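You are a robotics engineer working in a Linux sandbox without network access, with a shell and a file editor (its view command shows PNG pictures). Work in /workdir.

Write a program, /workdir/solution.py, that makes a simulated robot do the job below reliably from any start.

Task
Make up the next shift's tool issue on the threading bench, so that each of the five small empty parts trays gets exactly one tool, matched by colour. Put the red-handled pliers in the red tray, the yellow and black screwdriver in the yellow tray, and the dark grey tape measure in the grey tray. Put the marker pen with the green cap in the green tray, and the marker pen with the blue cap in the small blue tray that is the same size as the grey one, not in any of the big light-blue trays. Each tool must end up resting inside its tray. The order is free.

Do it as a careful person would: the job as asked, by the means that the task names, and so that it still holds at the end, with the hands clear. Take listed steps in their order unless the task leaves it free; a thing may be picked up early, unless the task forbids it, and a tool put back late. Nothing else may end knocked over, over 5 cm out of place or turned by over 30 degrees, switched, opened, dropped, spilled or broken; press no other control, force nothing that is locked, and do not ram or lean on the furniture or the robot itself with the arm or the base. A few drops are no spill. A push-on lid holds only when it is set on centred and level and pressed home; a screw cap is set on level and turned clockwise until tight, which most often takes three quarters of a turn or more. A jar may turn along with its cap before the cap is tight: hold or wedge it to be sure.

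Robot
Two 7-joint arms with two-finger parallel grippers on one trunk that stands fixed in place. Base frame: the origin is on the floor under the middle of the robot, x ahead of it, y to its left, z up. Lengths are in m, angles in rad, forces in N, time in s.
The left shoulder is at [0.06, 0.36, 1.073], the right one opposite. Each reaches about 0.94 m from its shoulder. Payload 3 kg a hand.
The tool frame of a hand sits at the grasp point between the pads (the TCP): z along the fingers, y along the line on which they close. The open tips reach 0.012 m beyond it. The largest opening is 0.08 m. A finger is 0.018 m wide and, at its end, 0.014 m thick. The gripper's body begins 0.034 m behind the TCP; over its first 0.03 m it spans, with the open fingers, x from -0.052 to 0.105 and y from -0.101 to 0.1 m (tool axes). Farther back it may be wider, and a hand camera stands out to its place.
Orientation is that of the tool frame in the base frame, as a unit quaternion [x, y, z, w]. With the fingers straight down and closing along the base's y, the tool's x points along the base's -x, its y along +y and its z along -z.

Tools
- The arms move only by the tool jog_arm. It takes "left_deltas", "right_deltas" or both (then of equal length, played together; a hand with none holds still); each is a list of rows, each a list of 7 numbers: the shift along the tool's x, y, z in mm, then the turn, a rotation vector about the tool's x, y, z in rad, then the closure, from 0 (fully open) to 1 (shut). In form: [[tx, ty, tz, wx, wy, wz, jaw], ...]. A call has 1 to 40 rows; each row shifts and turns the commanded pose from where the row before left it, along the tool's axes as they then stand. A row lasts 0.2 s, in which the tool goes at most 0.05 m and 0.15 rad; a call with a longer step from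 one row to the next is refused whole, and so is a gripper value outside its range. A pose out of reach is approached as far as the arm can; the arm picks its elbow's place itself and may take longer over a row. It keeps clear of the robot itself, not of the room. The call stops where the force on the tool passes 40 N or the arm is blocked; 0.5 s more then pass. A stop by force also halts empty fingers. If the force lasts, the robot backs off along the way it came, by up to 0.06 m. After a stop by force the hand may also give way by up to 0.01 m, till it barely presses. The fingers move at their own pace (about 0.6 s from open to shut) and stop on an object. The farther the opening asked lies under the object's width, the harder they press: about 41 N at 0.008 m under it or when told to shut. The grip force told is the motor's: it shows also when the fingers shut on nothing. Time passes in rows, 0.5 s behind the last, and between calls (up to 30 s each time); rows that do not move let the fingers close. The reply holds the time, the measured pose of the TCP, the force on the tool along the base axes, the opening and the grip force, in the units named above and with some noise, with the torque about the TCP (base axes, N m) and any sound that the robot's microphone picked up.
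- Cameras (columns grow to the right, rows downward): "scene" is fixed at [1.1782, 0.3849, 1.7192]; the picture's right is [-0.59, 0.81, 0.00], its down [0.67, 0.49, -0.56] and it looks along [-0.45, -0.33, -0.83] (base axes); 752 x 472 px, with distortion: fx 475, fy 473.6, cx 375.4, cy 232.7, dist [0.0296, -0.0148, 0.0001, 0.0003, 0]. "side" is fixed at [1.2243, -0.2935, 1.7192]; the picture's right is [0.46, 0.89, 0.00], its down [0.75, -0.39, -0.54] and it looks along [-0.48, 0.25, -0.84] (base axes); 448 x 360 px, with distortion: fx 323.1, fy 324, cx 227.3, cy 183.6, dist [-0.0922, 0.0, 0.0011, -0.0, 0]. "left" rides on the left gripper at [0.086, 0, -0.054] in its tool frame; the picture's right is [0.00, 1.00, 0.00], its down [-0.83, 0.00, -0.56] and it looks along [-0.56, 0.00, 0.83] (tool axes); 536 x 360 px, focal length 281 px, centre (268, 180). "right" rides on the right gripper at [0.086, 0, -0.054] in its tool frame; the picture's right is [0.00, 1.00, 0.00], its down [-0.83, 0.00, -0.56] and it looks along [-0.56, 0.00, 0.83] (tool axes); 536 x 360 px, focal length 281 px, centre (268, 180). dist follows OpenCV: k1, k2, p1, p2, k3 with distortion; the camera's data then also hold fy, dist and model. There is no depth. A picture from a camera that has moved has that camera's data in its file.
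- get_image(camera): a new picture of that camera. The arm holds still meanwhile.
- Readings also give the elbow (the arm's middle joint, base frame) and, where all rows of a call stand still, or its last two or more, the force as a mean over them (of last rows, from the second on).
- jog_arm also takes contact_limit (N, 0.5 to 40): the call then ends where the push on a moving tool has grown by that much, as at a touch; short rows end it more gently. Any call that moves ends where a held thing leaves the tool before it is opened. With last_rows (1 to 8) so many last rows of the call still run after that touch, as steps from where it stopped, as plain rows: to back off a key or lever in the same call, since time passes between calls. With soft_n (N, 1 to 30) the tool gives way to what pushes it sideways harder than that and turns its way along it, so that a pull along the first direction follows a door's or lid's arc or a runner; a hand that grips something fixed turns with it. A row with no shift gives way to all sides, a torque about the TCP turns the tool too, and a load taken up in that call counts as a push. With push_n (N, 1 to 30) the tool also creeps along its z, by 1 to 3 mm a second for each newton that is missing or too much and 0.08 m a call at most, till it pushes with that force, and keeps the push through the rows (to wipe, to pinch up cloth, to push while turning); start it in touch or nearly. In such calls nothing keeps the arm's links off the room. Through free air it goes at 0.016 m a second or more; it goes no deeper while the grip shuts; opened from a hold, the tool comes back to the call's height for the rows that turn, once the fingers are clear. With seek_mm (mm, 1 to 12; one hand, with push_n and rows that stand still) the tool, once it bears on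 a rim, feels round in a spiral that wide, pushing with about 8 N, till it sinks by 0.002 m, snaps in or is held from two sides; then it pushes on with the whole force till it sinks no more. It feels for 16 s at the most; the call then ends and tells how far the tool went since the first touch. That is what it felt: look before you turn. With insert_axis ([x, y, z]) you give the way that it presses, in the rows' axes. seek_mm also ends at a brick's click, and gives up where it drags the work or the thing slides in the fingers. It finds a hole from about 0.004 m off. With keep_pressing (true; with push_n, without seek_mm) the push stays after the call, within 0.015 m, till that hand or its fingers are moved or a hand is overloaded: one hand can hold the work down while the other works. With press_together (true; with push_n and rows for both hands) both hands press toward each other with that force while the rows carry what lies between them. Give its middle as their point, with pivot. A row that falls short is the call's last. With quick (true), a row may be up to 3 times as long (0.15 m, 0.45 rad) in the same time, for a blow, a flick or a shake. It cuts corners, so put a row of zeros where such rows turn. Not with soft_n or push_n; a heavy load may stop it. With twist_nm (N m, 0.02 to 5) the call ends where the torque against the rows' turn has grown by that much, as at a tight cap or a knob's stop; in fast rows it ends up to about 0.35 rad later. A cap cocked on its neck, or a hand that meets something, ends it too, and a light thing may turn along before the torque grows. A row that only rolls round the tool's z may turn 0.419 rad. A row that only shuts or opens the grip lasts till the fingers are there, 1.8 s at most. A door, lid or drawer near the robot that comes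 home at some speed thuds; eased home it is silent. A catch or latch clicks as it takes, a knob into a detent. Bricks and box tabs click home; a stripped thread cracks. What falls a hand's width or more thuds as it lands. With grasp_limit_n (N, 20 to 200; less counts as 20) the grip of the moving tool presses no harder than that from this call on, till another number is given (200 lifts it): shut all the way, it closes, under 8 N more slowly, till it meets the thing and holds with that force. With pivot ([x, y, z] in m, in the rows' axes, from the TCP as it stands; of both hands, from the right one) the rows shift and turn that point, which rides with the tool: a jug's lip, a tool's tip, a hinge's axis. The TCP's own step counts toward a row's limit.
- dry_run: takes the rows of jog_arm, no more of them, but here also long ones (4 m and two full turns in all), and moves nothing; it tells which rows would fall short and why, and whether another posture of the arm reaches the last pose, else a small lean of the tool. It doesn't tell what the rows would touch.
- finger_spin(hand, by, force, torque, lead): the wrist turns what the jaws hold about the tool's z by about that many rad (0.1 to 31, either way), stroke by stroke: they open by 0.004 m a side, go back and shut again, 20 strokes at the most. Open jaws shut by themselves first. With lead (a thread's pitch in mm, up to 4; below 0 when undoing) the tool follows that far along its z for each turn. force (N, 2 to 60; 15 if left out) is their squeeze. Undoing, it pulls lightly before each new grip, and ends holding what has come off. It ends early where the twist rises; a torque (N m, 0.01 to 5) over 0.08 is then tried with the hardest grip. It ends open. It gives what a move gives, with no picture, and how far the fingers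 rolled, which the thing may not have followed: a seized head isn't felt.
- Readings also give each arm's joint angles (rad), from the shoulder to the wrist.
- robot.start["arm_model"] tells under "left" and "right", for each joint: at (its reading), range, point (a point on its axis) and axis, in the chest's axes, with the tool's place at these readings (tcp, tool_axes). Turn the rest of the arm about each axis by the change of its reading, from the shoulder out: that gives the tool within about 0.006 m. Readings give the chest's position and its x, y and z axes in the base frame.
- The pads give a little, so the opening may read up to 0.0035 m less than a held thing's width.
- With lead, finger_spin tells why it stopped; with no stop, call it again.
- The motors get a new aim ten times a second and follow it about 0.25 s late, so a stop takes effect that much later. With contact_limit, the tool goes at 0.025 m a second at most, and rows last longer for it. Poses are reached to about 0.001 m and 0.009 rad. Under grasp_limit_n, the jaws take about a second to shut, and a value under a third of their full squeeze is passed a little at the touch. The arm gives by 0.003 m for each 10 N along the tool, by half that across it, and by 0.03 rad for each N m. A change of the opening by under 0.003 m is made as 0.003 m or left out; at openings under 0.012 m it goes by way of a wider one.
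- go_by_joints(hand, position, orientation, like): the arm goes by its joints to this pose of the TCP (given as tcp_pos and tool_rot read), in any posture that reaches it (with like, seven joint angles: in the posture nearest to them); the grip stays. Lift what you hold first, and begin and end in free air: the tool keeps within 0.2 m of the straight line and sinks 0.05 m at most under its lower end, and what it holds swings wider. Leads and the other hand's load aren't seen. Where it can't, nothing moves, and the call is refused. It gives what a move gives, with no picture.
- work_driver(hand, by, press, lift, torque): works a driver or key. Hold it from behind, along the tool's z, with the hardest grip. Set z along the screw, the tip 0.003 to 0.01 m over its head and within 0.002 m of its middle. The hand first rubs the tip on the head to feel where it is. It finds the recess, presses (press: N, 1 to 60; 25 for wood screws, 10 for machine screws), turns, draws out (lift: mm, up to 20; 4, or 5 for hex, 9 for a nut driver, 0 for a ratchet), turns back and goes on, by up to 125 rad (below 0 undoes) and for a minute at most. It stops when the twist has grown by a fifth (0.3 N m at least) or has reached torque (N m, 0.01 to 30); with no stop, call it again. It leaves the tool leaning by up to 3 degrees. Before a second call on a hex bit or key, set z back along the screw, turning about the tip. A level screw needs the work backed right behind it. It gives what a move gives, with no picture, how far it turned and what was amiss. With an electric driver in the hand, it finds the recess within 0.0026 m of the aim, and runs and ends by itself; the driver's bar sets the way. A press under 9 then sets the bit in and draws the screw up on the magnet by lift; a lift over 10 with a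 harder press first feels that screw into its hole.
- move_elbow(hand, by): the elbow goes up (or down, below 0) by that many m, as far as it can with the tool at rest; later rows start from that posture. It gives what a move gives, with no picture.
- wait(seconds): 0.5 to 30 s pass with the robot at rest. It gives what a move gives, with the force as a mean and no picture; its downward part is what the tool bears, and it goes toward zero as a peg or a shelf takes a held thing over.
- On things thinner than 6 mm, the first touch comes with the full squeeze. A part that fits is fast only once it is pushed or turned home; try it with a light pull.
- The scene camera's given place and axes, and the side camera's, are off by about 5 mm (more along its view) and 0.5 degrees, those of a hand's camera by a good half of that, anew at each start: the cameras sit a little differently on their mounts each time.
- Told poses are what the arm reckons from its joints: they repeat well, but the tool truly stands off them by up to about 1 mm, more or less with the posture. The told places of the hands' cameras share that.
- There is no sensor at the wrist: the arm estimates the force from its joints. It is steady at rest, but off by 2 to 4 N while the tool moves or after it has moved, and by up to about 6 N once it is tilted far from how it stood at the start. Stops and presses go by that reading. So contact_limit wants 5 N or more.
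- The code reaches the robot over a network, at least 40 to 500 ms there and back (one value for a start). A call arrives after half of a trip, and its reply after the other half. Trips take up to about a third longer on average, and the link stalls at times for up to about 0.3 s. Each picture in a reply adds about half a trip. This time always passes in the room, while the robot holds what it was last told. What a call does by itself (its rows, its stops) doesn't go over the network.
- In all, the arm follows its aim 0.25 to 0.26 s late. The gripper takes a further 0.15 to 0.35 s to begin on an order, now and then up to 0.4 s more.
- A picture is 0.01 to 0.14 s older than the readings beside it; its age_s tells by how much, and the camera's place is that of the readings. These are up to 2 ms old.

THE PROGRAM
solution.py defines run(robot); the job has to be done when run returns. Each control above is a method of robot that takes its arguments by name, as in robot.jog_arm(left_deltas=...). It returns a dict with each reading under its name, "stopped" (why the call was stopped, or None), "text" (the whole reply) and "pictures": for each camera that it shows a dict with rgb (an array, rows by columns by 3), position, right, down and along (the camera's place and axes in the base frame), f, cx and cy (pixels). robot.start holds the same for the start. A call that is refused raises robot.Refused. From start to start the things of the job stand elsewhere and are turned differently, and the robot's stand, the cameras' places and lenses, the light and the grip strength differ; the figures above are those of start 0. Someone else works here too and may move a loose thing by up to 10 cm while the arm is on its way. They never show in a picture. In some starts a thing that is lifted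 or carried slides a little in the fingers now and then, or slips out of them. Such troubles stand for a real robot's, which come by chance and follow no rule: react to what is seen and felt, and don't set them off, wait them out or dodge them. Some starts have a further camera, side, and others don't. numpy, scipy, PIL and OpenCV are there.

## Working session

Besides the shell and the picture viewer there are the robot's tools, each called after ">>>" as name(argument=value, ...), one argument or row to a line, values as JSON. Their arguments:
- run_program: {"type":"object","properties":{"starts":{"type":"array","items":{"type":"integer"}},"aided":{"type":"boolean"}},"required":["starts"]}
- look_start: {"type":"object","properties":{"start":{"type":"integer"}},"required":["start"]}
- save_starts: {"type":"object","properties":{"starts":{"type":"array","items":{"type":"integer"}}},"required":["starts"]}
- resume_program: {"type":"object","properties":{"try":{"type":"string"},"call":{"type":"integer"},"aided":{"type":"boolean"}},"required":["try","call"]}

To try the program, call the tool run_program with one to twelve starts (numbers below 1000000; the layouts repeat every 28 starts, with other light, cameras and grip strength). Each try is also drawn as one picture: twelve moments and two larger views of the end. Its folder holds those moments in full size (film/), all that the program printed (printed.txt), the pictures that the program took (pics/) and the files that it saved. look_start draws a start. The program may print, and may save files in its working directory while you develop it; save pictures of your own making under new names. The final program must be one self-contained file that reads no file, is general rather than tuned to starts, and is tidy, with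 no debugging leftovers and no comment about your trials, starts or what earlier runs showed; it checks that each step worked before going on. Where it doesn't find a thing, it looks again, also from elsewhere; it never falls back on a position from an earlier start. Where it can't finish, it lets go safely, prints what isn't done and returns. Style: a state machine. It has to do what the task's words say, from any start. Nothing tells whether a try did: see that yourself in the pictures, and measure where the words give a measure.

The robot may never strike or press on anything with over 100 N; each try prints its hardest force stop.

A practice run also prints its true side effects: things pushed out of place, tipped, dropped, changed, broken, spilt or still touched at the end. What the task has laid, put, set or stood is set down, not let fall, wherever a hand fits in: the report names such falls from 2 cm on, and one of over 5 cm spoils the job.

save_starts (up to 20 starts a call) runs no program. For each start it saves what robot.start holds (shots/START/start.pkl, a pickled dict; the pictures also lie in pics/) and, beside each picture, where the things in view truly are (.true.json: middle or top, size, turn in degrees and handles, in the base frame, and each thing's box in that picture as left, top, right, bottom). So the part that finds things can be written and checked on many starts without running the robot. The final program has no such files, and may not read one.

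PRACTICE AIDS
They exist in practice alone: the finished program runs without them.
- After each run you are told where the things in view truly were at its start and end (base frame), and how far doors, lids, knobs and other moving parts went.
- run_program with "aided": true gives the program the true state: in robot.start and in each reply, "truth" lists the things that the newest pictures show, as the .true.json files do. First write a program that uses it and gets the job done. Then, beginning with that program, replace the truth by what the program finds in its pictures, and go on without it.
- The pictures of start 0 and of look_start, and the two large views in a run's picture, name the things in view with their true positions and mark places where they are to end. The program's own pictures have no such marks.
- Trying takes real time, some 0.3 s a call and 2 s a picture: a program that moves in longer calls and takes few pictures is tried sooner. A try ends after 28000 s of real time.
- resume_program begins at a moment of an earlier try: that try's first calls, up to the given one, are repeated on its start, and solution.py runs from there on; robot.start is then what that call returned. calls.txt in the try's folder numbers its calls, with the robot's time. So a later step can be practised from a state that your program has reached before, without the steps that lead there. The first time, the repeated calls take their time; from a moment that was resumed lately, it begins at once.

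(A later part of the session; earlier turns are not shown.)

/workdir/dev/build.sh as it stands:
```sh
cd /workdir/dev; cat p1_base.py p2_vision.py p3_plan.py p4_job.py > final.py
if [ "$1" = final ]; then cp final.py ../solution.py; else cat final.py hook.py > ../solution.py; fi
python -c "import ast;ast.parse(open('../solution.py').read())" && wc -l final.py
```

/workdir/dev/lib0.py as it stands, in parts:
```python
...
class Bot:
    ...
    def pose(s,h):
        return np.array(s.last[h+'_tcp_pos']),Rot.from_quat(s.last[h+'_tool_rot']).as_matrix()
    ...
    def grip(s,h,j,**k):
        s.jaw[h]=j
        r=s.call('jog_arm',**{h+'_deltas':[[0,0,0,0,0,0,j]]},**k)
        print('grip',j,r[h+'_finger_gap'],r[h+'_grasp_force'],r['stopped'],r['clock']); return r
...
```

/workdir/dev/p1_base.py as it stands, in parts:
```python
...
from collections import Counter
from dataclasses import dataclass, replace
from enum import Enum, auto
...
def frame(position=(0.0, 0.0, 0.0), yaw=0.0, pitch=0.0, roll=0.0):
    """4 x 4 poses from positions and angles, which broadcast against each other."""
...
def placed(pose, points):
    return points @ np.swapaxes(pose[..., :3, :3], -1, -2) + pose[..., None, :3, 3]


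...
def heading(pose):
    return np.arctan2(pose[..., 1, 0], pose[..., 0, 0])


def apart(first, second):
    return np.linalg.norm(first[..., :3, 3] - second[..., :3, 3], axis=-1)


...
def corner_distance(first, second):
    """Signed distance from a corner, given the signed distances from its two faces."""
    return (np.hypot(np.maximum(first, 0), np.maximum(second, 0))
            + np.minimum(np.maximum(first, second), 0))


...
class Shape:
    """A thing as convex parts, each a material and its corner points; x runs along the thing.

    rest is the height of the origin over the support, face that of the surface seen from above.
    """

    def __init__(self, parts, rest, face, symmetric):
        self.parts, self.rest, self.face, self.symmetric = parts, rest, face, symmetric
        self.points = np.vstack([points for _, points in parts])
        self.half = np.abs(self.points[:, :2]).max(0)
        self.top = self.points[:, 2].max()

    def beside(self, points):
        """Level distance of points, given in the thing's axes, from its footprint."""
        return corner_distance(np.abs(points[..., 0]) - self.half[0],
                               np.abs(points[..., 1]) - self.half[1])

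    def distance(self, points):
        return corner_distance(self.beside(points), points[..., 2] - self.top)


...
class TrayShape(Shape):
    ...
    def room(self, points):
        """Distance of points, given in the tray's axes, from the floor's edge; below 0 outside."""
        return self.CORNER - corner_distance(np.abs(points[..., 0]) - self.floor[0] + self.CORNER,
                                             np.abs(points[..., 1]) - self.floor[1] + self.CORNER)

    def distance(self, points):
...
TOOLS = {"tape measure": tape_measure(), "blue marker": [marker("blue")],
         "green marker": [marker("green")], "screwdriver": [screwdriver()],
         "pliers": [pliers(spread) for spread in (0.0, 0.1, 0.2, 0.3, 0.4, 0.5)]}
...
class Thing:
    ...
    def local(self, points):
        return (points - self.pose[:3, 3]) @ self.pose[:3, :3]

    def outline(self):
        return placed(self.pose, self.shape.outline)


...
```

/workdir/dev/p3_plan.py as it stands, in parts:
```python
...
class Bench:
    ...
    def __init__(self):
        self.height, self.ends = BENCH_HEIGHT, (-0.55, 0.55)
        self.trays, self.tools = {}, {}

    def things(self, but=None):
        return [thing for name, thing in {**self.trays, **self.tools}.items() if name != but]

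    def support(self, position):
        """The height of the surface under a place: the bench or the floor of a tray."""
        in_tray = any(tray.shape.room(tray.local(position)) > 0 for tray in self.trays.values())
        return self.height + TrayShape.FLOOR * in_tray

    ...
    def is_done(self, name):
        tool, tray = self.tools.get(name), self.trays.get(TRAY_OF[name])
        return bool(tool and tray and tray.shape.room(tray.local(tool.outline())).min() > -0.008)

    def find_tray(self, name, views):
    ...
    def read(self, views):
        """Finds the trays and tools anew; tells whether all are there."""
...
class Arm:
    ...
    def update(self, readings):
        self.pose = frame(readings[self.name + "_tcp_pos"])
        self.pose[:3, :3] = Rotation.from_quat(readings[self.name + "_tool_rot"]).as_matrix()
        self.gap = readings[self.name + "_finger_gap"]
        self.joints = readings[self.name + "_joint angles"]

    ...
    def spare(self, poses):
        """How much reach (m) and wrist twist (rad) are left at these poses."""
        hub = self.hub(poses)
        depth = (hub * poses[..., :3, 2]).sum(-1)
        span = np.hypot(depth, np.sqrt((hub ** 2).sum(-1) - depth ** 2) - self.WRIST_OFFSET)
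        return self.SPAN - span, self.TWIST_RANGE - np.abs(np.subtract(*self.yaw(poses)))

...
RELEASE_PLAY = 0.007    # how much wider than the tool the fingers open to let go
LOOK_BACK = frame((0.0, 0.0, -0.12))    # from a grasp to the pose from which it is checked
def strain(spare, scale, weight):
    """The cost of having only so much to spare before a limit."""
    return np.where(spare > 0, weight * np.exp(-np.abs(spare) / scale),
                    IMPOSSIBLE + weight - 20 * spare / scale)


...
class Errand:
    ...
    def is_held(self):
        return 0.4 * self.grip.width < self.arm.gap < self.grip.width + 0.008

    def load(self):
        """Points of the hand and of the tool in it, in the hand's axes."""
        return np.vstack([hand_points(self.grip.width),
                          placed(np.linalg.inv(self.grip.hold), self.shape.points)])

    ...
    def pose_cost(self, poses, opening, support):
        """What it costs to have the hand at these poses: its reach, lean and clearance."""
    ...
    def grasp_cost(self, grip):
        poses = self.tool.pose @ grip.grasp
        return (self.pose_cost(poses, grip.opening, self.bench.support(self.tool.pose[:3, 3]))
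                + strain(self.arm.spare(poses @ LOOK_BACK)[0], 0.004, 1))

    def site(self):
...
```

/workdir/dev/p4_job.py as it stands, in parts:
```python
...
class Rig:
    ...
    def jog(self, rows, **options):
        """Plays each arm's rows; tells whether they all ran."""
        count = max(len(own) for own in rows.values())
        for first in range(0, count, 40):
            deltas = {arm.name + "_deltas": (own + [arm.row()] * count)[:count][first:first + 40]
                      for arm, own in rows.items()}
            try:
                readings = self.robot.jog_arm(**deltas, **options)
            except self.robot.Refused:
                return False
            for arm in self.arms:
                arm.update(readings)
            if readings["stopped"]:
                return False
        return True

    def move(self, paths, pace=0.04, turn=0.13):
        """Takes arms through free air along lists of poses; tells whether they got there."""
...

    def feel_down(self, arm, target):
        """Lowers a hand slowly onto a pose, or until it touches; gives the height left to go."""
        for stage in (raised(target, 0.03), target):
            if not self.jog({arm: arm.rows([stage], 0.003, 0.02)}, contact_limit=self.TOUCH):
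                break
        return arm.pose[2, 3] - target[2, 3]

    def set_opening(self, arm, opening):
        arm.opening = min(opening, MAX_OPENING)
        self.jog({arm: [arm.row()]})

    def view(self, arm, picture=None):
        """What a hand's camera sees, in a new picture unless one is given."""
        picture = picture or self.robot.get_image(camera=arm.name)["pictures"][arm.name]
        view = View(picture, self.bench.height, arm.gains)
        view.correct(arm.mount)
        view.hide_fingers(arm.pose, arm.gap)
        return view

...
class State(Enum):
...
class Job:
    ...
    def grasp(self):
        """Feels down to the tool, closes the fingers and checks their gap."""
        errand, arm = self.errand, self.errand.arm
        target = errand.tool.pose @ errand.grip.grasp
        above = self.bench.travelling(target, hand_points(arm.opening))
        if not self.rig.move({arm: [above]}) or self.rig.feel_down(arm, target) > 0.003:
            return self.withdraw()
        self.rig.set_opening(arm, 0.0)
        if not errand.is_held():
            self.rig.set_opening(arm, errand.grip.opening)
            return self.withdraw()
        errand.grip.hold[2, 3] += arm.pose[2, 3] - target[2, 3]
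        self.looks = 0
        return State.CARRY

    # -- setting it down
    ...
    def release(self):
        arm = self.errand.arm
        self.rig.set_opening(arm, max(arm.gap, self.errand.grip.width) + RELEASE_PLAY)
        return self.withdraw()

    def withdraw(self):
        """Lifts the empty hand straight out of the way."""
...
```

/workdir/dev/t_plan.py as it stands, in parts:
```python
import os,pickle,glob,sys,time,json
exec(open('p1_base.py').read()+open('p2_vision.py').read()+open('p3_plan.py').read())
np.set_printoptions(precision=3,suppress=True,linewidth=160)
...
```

```bash
cd /workdir/dev && cut -c1-170 ../runs/013_start5/trace.txt | grep -v SURVEY\>CH | head -60; python - <<'E'
import pickle,numpy as np,glob
np.set_printoptions(precision=4,suppress=True,linewidth=160)
st=pickle.load(open('../runs/013_start5/states.pkl','rb'))
log=pickle.load(open('../runs/013_start5/log.pkl','rb'))
for c,a,b,e,tr,to in st:
    if e and e['name']=='tape measure' and a=='GRASP': print(c,e['hold'])
print([t for t in log[0][2]['truth'] if 'tape' in t['name'] or 'screw' in t['name']])
E
```

```text
[12 14s] CALIBRATE>SURVEY z0.7497 ends -0.570 0.680
[18 21s] CHOOSE>APPROACH tape measure left cost 7.0 spot None at 0.002 lean 8/8 open 0.073
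[20 33s] APPROACH>GRASP 0.752,0.400,85 0.66/0.95 d [ 1.2  1.7 -0.9]
[24 41s] GRASP>CARRY gap 0.0317 F 35.1 off [ 0.2 -0.1 -0. ]
STOP 25 stopped in row 22 (left hand): the held thing left the tool; the commanded pose is now the measured one
[25 46s] CARRY>RELEASE gap 0.0000
[26 47s] RELEASE>SURVEY 
[32 56s] CHOOSE>APPROACH blue marker left cost 5.6 spot None at 0.055 lean 14/10 open 0.038
[34 69s] APPROACH>GRASP 0.858,0.488,175 0.93/1.00 d [1.1 0.7 0.1]
[38 79s] GRASP>CARRY gap 0.0190 F 34.8 off [-0.1 -0.8  0.4]
STOP 39 stopped in row 6 (left hand): the held thing left the tool; the commanded pose is now the measured one
[39 81s] CARRY>RELEASE gap 0.0000
[40 83s] RELEASE>SURVEY 
[46 91s] CHOOSE>APPROACH green marker left cost 4.6 spot None at -0.044 lean 21/16 open 0.035
[48 101s] APPROACH>GRASP 0.648,0.086,61 0.85/1.00 d [ 0.7 -0.3 -0.2]
[54 115s] GRASP>SURVEY gap 0.0351 F 0.1 off [ 0.1  0.5 87.1]
[60 121s] CHOOSE>APPROACH screwdriver right cost 3.0 spot None at -0.040 lean 11/12 open 0.046
[62 133s] APPROACH>GRASP 0.677,-0.115,-144 0.64/1.00 d [ 0.1 -0.8 -0.8]
[66 144s] GRASP>CARRY gap 0.0226 F 34.6 off [ 0.3 -0.2 -0.5]
[67 150s] CARRY>ALIGN gap 0.0226
[68 150s] ALIGN>LOWER hold [-2.2 -0.1 -5.8 -0.1  7.4  0.4] tray 0.880,-0.110,-0 0.92/1.00 d [-0.4  0.5] fall 3
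[71 159s] LOWER>RELEASE off [-0.8  0.7  0.3] 
[73 163s] RELEASE>SURVEY 
[79 170s] CHOOSE>APPROACH pliers right cost 5.2 spot None at 0.008 lean 9/11 open 0.072
[81 184s] APPROACH>GRASP 0.659,-0.504,-69 0.70/1.00 d [0.4 0.9 0.1]
[85 196s] GRASP>CARRY gap 0.0473 F 35.1 off [-0.4  0.5  0.1]
[86 202s] CARRY>ALIGN gap 0.0473
[87 202s] ALIGN>LOWER hold [-4.3  0.3 -0.   0.7 -1.3  0.4] tray 0.849,-0.376,40 0.98/1.00 d [ 0.1 -0.7] fall 5
[90 211s] LOWER>RELEASE off [-0.2 -0.5 -1.2] 
[92 215s] RELEASE>SURVEY 
[98 222s] CHOOSE>APPROACH blue marker left cost 5.7 spot None at 0.056 lean 20/14 open 0.040
[100 235s] APPROACH>GRASP 0.838,0.486,174 0.93/1.00 d [1.1 0.6 0.1]
[104 247s] GRASP>CARRY gap 0.0179 F 35.5 off [ 0.1 -0.7 -0.8]
[105 250s] CARRY>ALIGN gap 0.0177
[106 250s] ALIGN>LOWER hold [-2.3  0.1  0.3  0.3  0.8  0.9] tray 0.881,0.369,-0 0.93/1.00 d [ 0.3 -0.6] fall 6
[109 260s] LOWER>RELEASE off [-0.4 -0.2 -0.4] 
[111 263s] RELEASE>SURVEY 
[117 272s] CHOOSE>APPROACH green marker left cost 4.3 spot None at -0.044 lean 22/16 open 0.044
[119 282s] APPROACH>GRASP 0.665,0.154,63 0.91/0.99 d [ 0.5 -0.2  0.1]
[123 293s] GRASP>CARRY gap 0.0159 F 34.8 off [-0.2  0.5 -0.4]
[124 297s] CARRY>ALIGN gap 0.0159
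[125 297s] ALIGN>LOWER hold [ 1.  -0.2  0.5  0.4 -0.9 -1.2] tray 0.881,0.050,0 0.96/1.00 d [1.2 0.5] fall 6
[128 306s] LOWER>RELEASE off [ 0.6 -0.1 -0. ] 
[130 310s] RELEASE>SURVEY 
[136 317s] CHOOSE>FINISH 
[136 317s] FINISH>DONE 
24 [[ 0.9893 -0.     -0.146   0.0018]
 [-0.     -1.      0.      0.    ]
 [-0.146   0.     -0.9893  0.0352]
 [ 0.      0.      0.      1.    ]]
[{'name': 'cross screwdriver', 'centre': [0.676, -0.116, 0.761], 'size': [0.143, 0.024, 0.022], 'yaw': -144.0, 'tilt': 0, 'foot_top_z': [0.75, 0.772], 'handles': [[0.708, -0.093, 0.76]]}, {'name': 'tape measure', 'centre': [0.752, 0.398, 0.783], 'size': [0.072, 0.032, 0.067], 'yaw': -95.0, 'tilt': 1, 'foot_top_z': [0.75, 0.817]}]
```

```bash
cd /workdir/dev && cat > t_hold.py <<'E'
import pickle,glob,sys
exec(open('/workdir/dev/p1_base.py').read())
np.set_printoptions(precision=1,suppress=True,linewidth=160)
KEY={'tape measure':'tape','pliers':'pliers','screwdriver':'screw','blue marker':'marker','green marker':'marker'}
rows=[]
for d in sorted(sum([glob.glob(f'../runs/{p}') for p in sys.argv[1:]],[])):
    st=pickle.load(open(d+'/states.pkl','rb')); log=pickle.load(open(d+'/log.pkl','rb'))
    for c,a,b,e,tr,to in st:
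        if a!='ALIGN': continue
        r=next(r for n,k,r in log[c::-1] if r and 'left_tcp_pos' in r); h=e['arm']
        P=frame(r[h+'_tcp_pos']); P[:3,:3]=Rotation.from_quat(r[h+'_tool_rot']).as_matrix()
        T=[t for t in log[c][2].get('truth',[]) if KEY[e['name']] in t['name']]
        if not T: continue
        t=min(T,key=lambda t:np.linalg.norm(t['centre']-P[:3,3])); out=[]
        for H in(e['old'],e['hold']):
            Q=P@np.linalg.inv(H); dd=(np.array(t['centre'])-Q[:3,3])@frame(yaw=heading(Q))[:3,:3]*1000
            lo=placed(Q,TOOLS[e['name']][0].points)[:,2].min()
            out.append(f"d{dd} tilt {math.degrees(math.asin(Q[2,0])):5.1f} lo {1000*(t['foot_top_z'][0]-lo):5.1f}")
        rows.append(f"{e['name'][:2]} {d[8:]:12} x{e['old'][0,3]*1000:4.0f} true tilt {t['tilt']:3} | nominal {out[0]} | fitted {out[1]}")
print('\n'.join(sorted(rows)))
E
python t_hold.py '013*'
```

```text
bl 013_start0   x -44 true tilt   6 | nominal d[ 1.  -1.8  1.4] tilt  -5.5 lo   0.3 | fitted d[ 5.6 -2.1  0.2] tilt  -6.1 lo  -0.3
bl 013_start13  x   6 true tilt   6 | nominal d[ 0.6 -1.6 -2.3] tilt   5.4 lo  -4.5 | fitted d[-0.2 -1.8 -1.2] tilt   7.3 lo  -1.2
bl 013_start15  x   7 true tilt   1 | nominal d[ 1.9 -0.8 -0.1] tilt  -1.3 lo   0.1 | fitted d[ 0.  -0.2 -1.6] tilt  -2.1 lo  -0.5
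bl 013_start18  x -10 true tilt   2 | nominal d[ 1.5 -2.3 -0.5] tilt  -0.5 lo  -1.2 | fitted d[ 2.8 -2.4 -1.4] tilt  -2.2 lo  -0.2
bl 013_start22  x -27 true tilt  12 | nominal d[ 0.6 -1.3 -0.1] tilt  -5.8 lo  -2.1 | fitted d[ 3.4 -1.2 -1.1] tilt  -6.5 lo  -2.3
bl 013_start3   x -55 true tilt  23 | nominal d[-0.1 -2.5 -1.5] tilt -10.5 lo  -5.2 | fitted d[-1.6 -3.5 -3.9] tilt  -8.5 lo  -9.7
bl 013_start5   x  56 true tilt  23 | nominal d[ 0.1 -1.2  1.4] tilt   5.1 lo  -3.1 | fitted d[ 2.4 -1.3  1.3] tilt   4.3 lo  -4.0
bl 013_start9   x -26 true tilt   5 | nominal d[ 0.8 -2.3  0.6] tilt  -4.6 lo  -0.6 | fitted d[ 4.  -2.3 -0.7] tilt  -5.8 lo  -0.5
gr 013_start0   x  39 true tilt  75 | nominal d[0.4 0.4 1.4] tilt   5.1 lo  -3.1 | fitted d[1.  0.4 0.7] tilt   4.6 lo  -4.3
gr 013_start13  x -44 true tilt   4 | nominal d[ 1.4 -1.  -1. ] tilt  -3.9 lo  -0.9 | fitted d[ 6.8 -0.8 -1.7] tilt  -4.0 lo  -1.5
gr 013_start15  x -45 true tilt   6 | nominal d[ 2.7 -1.5 -0.7] tilt  -6.0 lo  -1.2 | fitted d[ 7.1 -2.  -2.6] tilt  -6.0 lo  -3.2
gr 013_start18  x -42 true tilt   4 | nominal d[ 0.3 -1.1 -0.6] tilt   1.9 lo  -2.4 | fitted d[ 0.8 -1.9 -1.8] tilt   4.4 lo  -1.0
gr 013_start22  x -28 true tilt   7 | nominal d[-0.5 -0.4  0.6] tilt   4.2 lo  -1.9 | fitted d[ 1.   0.  -0.4] tilt   3.2 lo  -3.8
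gr 013_start3   x -55 true tilt   5 | nominal d[-1.3 -2.7 -2.6] tilt  -0.1 lo  -3.3 | fitted d[-0.1 -4.  -2.8] tilt  -0.5 lo  -3.5
gr 013_start5   x -44 true tilt  10 | nominal d[-0.9 -0.9 -4.2] tilt  -5.3 lo -10.6 | fitted d[-1.9 -0.7 -4.6] tilt  -4.4 lo -11.9
gr 013_start9   x -28 true tilt   7 | nominal d[-0.5 -1.1  0.7] tilt   6.2 lo  -1.5 | fitted d[ 1.1 -1.1  0.2] tilt   5.9 lo  -2.3
pl 013_start0   x  -1 true tilt   5 | nominal d[-4.2 -8.3  0.6] tilt   1.8 lo  -6.8 | fitted d[ 0.7 -8.2 -0.1] tilt   3.3 lo  -5.2
pl 013_start13  x  10 true tilt   1 | nominal d[-2.1 -7.4 -0.8] tilt  -0.5 lo  -1.7 | fitted d[-1.  -7.8  0.3] tilt  -1.7 lo  -0.3
pl 013_start15  x  16 true tilt  25 | nominal d[-2.2 -6.6  1.9] tilt   6.9 lo  -1.2 | fitted d[-1.1 -6.8  1.8] tilt   9.7 lo   2.7
pl 013_start18  x  14 true tilt   5 | nominal d[ 0.2 -7.9 -1.8] tilt  -1.1 lo  -2.6 | fitted d[ 2.6 -7.9 -0.4] tilt  -1.3 lo  -1.0
pl 013_start22  x   9 true tilt   0 | nominal d[ 0.1 -6.7 -0.1] tilt  -1.3 lo   0.0 | fitted d[ 6.  -6.9 -1.6] tilt  -0.1 lo  -1.5
pl 013_start22  x  15 true tilt  12 | nominal d[ 5.2 -7.3 -1.3] tilt   0.9 lo -19.5 | fitted d[ 3.1 -6.9 -0.5] tilt   9.7 lo  -6.2
pl 013_start3   x  13 true tilt   4 | nominal d[-2.7 -7.4 -1.7] tilt   1.6 lo  -7.6 | fitted d[ 1.9 -7.9 -1. ] tilt   2.2 lo  -6.2
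pl 013_start5   x   8 true tilt   3 | nominal d[-0.9 -7.8  0.1] tilt   1.9 lo  -4.4 | fitted d[ 3.4 -8.1  0.2] tilt   3.3 lo  -2.2
pl 013_start9   x  -1 true tilt  14 | nominal d[-4.7 -7.9 -1.7] tilt   7.1 lo  -7.8 | fitted d[ 1.6 -8.4  0.5] tilt   9.6 lo  -2.2
sc 013_start0   x -41 true tilt   3 | nominal d[ 1.8 -0.3  1.3] tilt  -2.2 lo  -3.0 | fitted d[1.4 0.4 3.2] tilt  -6.1 lo  -1.6
sc 013_start13  x -52 true tilt  12 | nominal d[ 2.1  0.6 -0.6] tilt  -5.1 lo -11.4 | fitted d[0.6 1.6 2.9] tilt  -9.0 lo  -4.9
sc 013_start15  x -40 true tilt   3 | nominal d[ 1.6  0.3 -1.2] tilt  -0.7 lo  -2.4 | fitted d[ 2.5 -0.1  3. ] tilt  -5.7 lo   0.3
sc 013_start18  x -41 true tilt   6 | nominal d[ 1.4 -0.5 -1.4] tilt  -2.7 lo  -7.0 | fitted d[2.8 0.5 2.8] tilt  -7.2 lo  -2.0
sc 013_start22  x -38 true tilt   4 | nominal d[1.9 1.4 0. ] tilt  -2.3 lo  -4.4 | fitted d[0.5 1.5 3. ] tilt  -4.1 lo  -1.7
sc 013_start5   x -40 true tilt   2 | nominal d[2.5 0.9 0.8] tilt   0.0 lo   0.3 | fitted d[4.6 0.5 6.6] tilt  -7.4 lo   5.1
sc 013_start9   x -41 true tilt   6 | nominal d[ 1.7 -1.1  0.5] tilt  -1.3 lo  -3.3 | fitted d[ 1.7 -0.5  2.7] tilt  -5.5 lo  -2.1
ta 013_start0   x   2 true tilt   1 | nominal d[-0.8  0.6  1.4] tilt  -0.2 lo   0.5 | fitted d[1.4 0.8 5.2] tilt  -3.7 lo   6.0
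ta 013_start13  x   2 true tilt   0 | nominal d[-1.9  0.  -0.7] tilt   0.2 lo  -0.5 | fitted d[ 0.3 -0.9  3.9] tilt  -0.4 lo   4.1
ta 013_start15  x   2 true tilt   0 | nominal d[2.5 1.  0.5] tilt   0.1 lo  -0.5 | fitted d[-0.2  1.3  2.4] tilt  -2.5 lo   2.7
ta 013_start18  x   2 true tilt   0 | nominal d[-0.6  0.6  0.5] tilt  -0.1 lo  -0.4 | fitted d[0.3 1.  3.2] tilt  -5.8 lo   5.1
ta 013_start22  x   3 true tilt   1 | nominal d[0.7 0.1 0.8] tilt  -0.9 lo   0.3 | fitted d[ 4.1 -0.1  0.8] tilt   1.2 lo   0.5
ta 013_start3   x   3 true tilt   1 | nominal d[-1.1  1.1 -1.7] tilt  -0.3 lo  -2.4 | fitted d[ 2.5  1.  -3. ] tilt   5.3 lo  -1.2
ta 013_start9   x   2 true tilt   0 | nominal d[0.1 0.1 0.4] tilt  -0.4 lo  -0.4 | fitted d[1.4 0.1 4.4] tilt  -1.3 lo   4.1
```

```bash
cd /workdir/dev && python - <<'E'
import pickle
log=pickle.load(open('../runs/013_start3/log.pkl','rb'))
for t in log[0][2]['truth']: print(t)
E
cat ../runs/013_start5/printed.txt
```

```text
{'name': 'pliers', 'centre': [0.806, -0.445, 0.758], 'size': [0.173, 0.04, 0.016], 'yaw': -153.0, 'tilt': 1, 'foot_top_z': [0.748, 0.767], 'handles': [[0.845, -0.433, 0.757]]}
{'name': 'parts tray', 'centre': [0.88, -0.31, 0.77], 'size': [0.19, 0.12, 0.04], 'yaw': 0.0, 'tilt': 0, 'foot_top_z': [0.75, 0.79]}
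{'name': 'cross screwdriver', 'centre': [0.756, 0.039, 0.761], 'size': [0.143, 0.024, 0.022], 'yaw': -90.0, 'tilt': 0, 'foot_top_z': [0.75, 0.772], 'handles': [[0.756, 0.079, 0.76]]}
{'name': 'parts tray', 'centre': [0.88, -0.16, 0.77], 'size': [0.19, 0.12, 0.04], 'yaw': 0.0, 'tilt': 0, 'foot_top_z': [0.75, 0.79]}
{'name': 'marker pen', 'centre': [0.71, 0.115, 0.759], 'size': [0.135, 0.02, 0.018], 'yaw': 81.0, 'tilt': 0, 'foot_top_z': [0.75, 0.768]}
{'name': 'parts tray', 'centre': [0.88, 0.0, 0.775], 'size': [0.19, 0.14, 0.05], 'yaw': 0.0, 'tilt': 0, 'foot_top_z': [0.75, 0.8]}
{'name': 'tape measure', 'centre': [0.633, 0.222, 0.783], 'size': [0.072, 0.032, 0.067], 'yaw': 118.0, 'tilt': 1, 'foot_top_z': [0.75, 0.817]}
{'name': 'parts tray', 'centre': [0.88, 0.16, 0.775], 'size': [0.19, 0.14, 0.05], 'yaw': 0.0, 'tilt': 0, 'foot_top_z': [0.75, 0.8]}
{'name': 'marker pen', 'centre': [0.718, 0.278, 0.759], 'size': [0.135, 0.02, 0.018], 'yaw': -104.0, 'tilt': 0, 'foot_top_z': [0.75, 0.768]}
{'name': 'parts tray', 'centre': [0.932, 0.359, 0.775], 'size': [0.19, 0.14, 0.05], 'yaw': 77.0, 'tilt': 0, 'foot_top_z': [0.75, 0.8]}
Done: each tool rests in its tray.
ca | TA ap gr ca re | BL ap gr ca re | GR ap gr | SC ok | PL ok | BL ok | GR ok | fi 317s real 1018s
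```

View /workdir/runs/013_start3/pics/164_right.png

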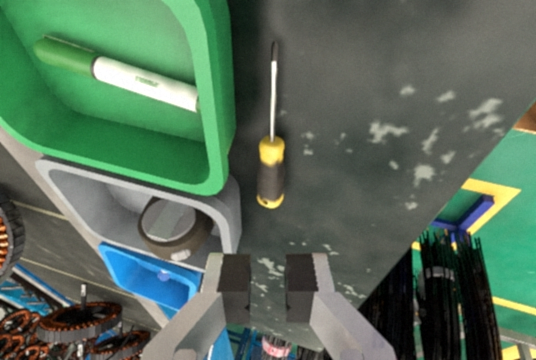

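```bash
cd /workdir/dev && python - <<'E'
import re
def sub(f,a,b,n=1):
    s=open(f).read(); assert s.count(a)>=1,(f,a); assert n!=1 or s.count(a)==1,(f,a,s.count(a)); open(f,'w').write(s.replace(a,b))
sub('p1_base.py','from dataclasses import dataclass, replace','from dataclasses import dataclass')
sub('p1_base.py','''    rest is the height of the origin over the support, face that of the surface seen from above.
    """

''','''    rest is the height of the origin over the support, face that of the surface seen from above.
    """
    CORNER = 0.0      # radius of the footprint's corners

''')
sub('p1_base.py','''    def beside(self, points):
        """Level distance of points, given in the thing's axes, from its footprint."""
        return corner_distance(np.abs(points[..., 0]) - self.half[0],
                               np.abs(points[..., 1]) - self.half[1])
''','''    def beside(self, points, half=None):
        """Level distance of points, given in the thing's axes, from its footprint."""
        beyond = np.abs(points[..., :2]) - (self.half if half is None else half) + self.CORNER
        return corner_distance(beyond[..., 0], beyond[..., 1]) - self.CORNER
''')
sub('p1_base.py','''        return self.CORNER - corner_distance(np.abs(points[..., 0]) - self.floor[0] + self.CORNER,
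                                             np.abs(points[..., 1]) - self.floor[1] + self.CORNER)
''','''        return -self.beside(points, self.floor)
''')
# bench memory
sub('p3_plan.py','''        self.trays, self.tools = {}, {}

    def things''','''        self.trays, self.tools = {}, {}
        self.fallen = set()      # tools that left the fingers without being set down
        self.misses = []         # poses of the hand at which a grasp failed

    def things''')
sub('p3_plan.py','''        return bool(tool and tray and tray.shape.room(tray.local(tool.outline())).min() > -0.008)
''','''        return bool(tool and tray and name not in self.fallen
                    and tray.shape.room(tray.local(tool.outline())).min() > -0.008)
''')
sub('p3_plan.py','''        return 0.4 * self.grip.width < self.arm.gap < self.grip.width + 0.008''','''        return 0.5 * self.grip.width - 0.003 < self.arm.gap < self.grip.width + 0.008''')
sub('p3_plan.py','''        return (self.pose_cost(poses, grip.opening, self.bench.support(self.tool.pose[:3, 3]))
                + strain(self.arm.spare(poses @ LOOK_BACK)[0], 0.004, 1))
''','''        misses = sum(apart(poses, miss) < 0.007 for miss in self.bench.misses)
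        return (self.pose_cost(poses, grip.opening, self.bench.support(self.tool.pose[:3, 3]))
                + strain(self.arm.spare(poses @ LOOK_BACK)[0], 0.004, 1) + 6 * misses)
''')
sub('p4_job.py','''    def feel_down(self''','''    def unwind(self, arm):
        """Turns back an upper arm that has wound up about its own axis; the hand stays put."""
        if abs(arm.joints[2]) > 0.5:
            try:
                arm.update(self.robot.go_by_joints(
                    hand=arm.name, position=arm.pose[:3, 3].tolist(),
                    orientation=Rotation.from_matrix(arm.pose[:3, :3]).as_quat().tolist(),
                    like=[0.0, 0.0, 0.0, *arm.joints[3:]]))
            except self.robot.Refused:
                print(f"The {arm.name} arm keeps its posture.")

    def feel_down(self''')
sub('p4_job.py','''            for arm in self.arms:
                views[arm].append(self.view(arm))
        return views
''','''            for arm in self.arms:
                views[arm].append(self.view(arm))
        for arm in self.arms:
            self.unwind(arm)
        return views
''')
sub('p4_job.py','''        if not self.rig.move({arm: [above]}) or self.rig.feel_down(arm, target) > 0.003:
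            return self.withdraw()
        self.rig.set_opening(arm, 0.0)
        if not errand.is_held():
            self.rig.set_opening(arm, errand.grip.opening)
            return self.withdraw()
        errand.grip.hold[2, 3] += arm.pose[2, 3] - target[2, 3]
        self.looks = 0
        return State.CARRY
''','''        if self.rig.move({arm: [above]}) and self.rig.feel_down(arm, target) < 0.003:
            self.rig.set_opening(arm, 0.0)
            if errand.is_held():
                errand.grip.hold[2, 3] += arm.pose[2, 3] - target[2, 3]
                self.rig.view(arm)
                self.bench.fallen.add(errand.name)
                self.looks = 0
                return State.CARRY
            self.rig.set_opening(arm, errand.grip.opening)
        self.bench.misses.append(target)
        return self.withdraw()
''')
sub('p4_job.py','''        arm = self.errand.arm
        self.rig.set_opening(arm, max(arm.gap, self.errand.grip.width) + RELEASE_PLAY)
''','''        arm = self.errand.arm
        if self.errand.is_held():
            self.bench.fallen.discard(self.errand.name)
        self.rig.set_opening(arm, max(arm.gap, self.errand.grip.width) + RELEASE_PLAY)
''')
E
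sh build.sh && python t_plan.py 3 5 15
```

```text
1282 final.py
3 ta l 0 ln12/12 cl23/22 f0 x2 |bl l 8 ln19/20 cl16/8 f13 x-56 |gr r 11 ln17/16 cl8/8 f8 x-55 |sc r 17 ln12/7 cl4/14 f6 x-38 |pl r 5 ln13/15 cl25/7 f5 x13 0.6s
5 ta l 7 ln9/9 cl5/25 f0 x-2 |bl l 6 ln14/9 cl8/13 f6 x55 |gr l 4 ln22/17 cl25/10 f7 x-44 |sc r 3 ln11/12 cl12/12 f5 x-40 |pl r 5 ln8/10 cl25/7 f4 x8 0.6s
15 ta l 0 ln12/12 cl22/21 f0 x-2 |bl l 4 ln10/13 cl19/8 f8 x7 |gr r 5 ln24/18 cl25/11 f8 x-57 |sc r 2 ln10/9 cl14/13 f3 x-40 |pl r 26 ln29/29 cl25/4 f28 x16 0.6s
```

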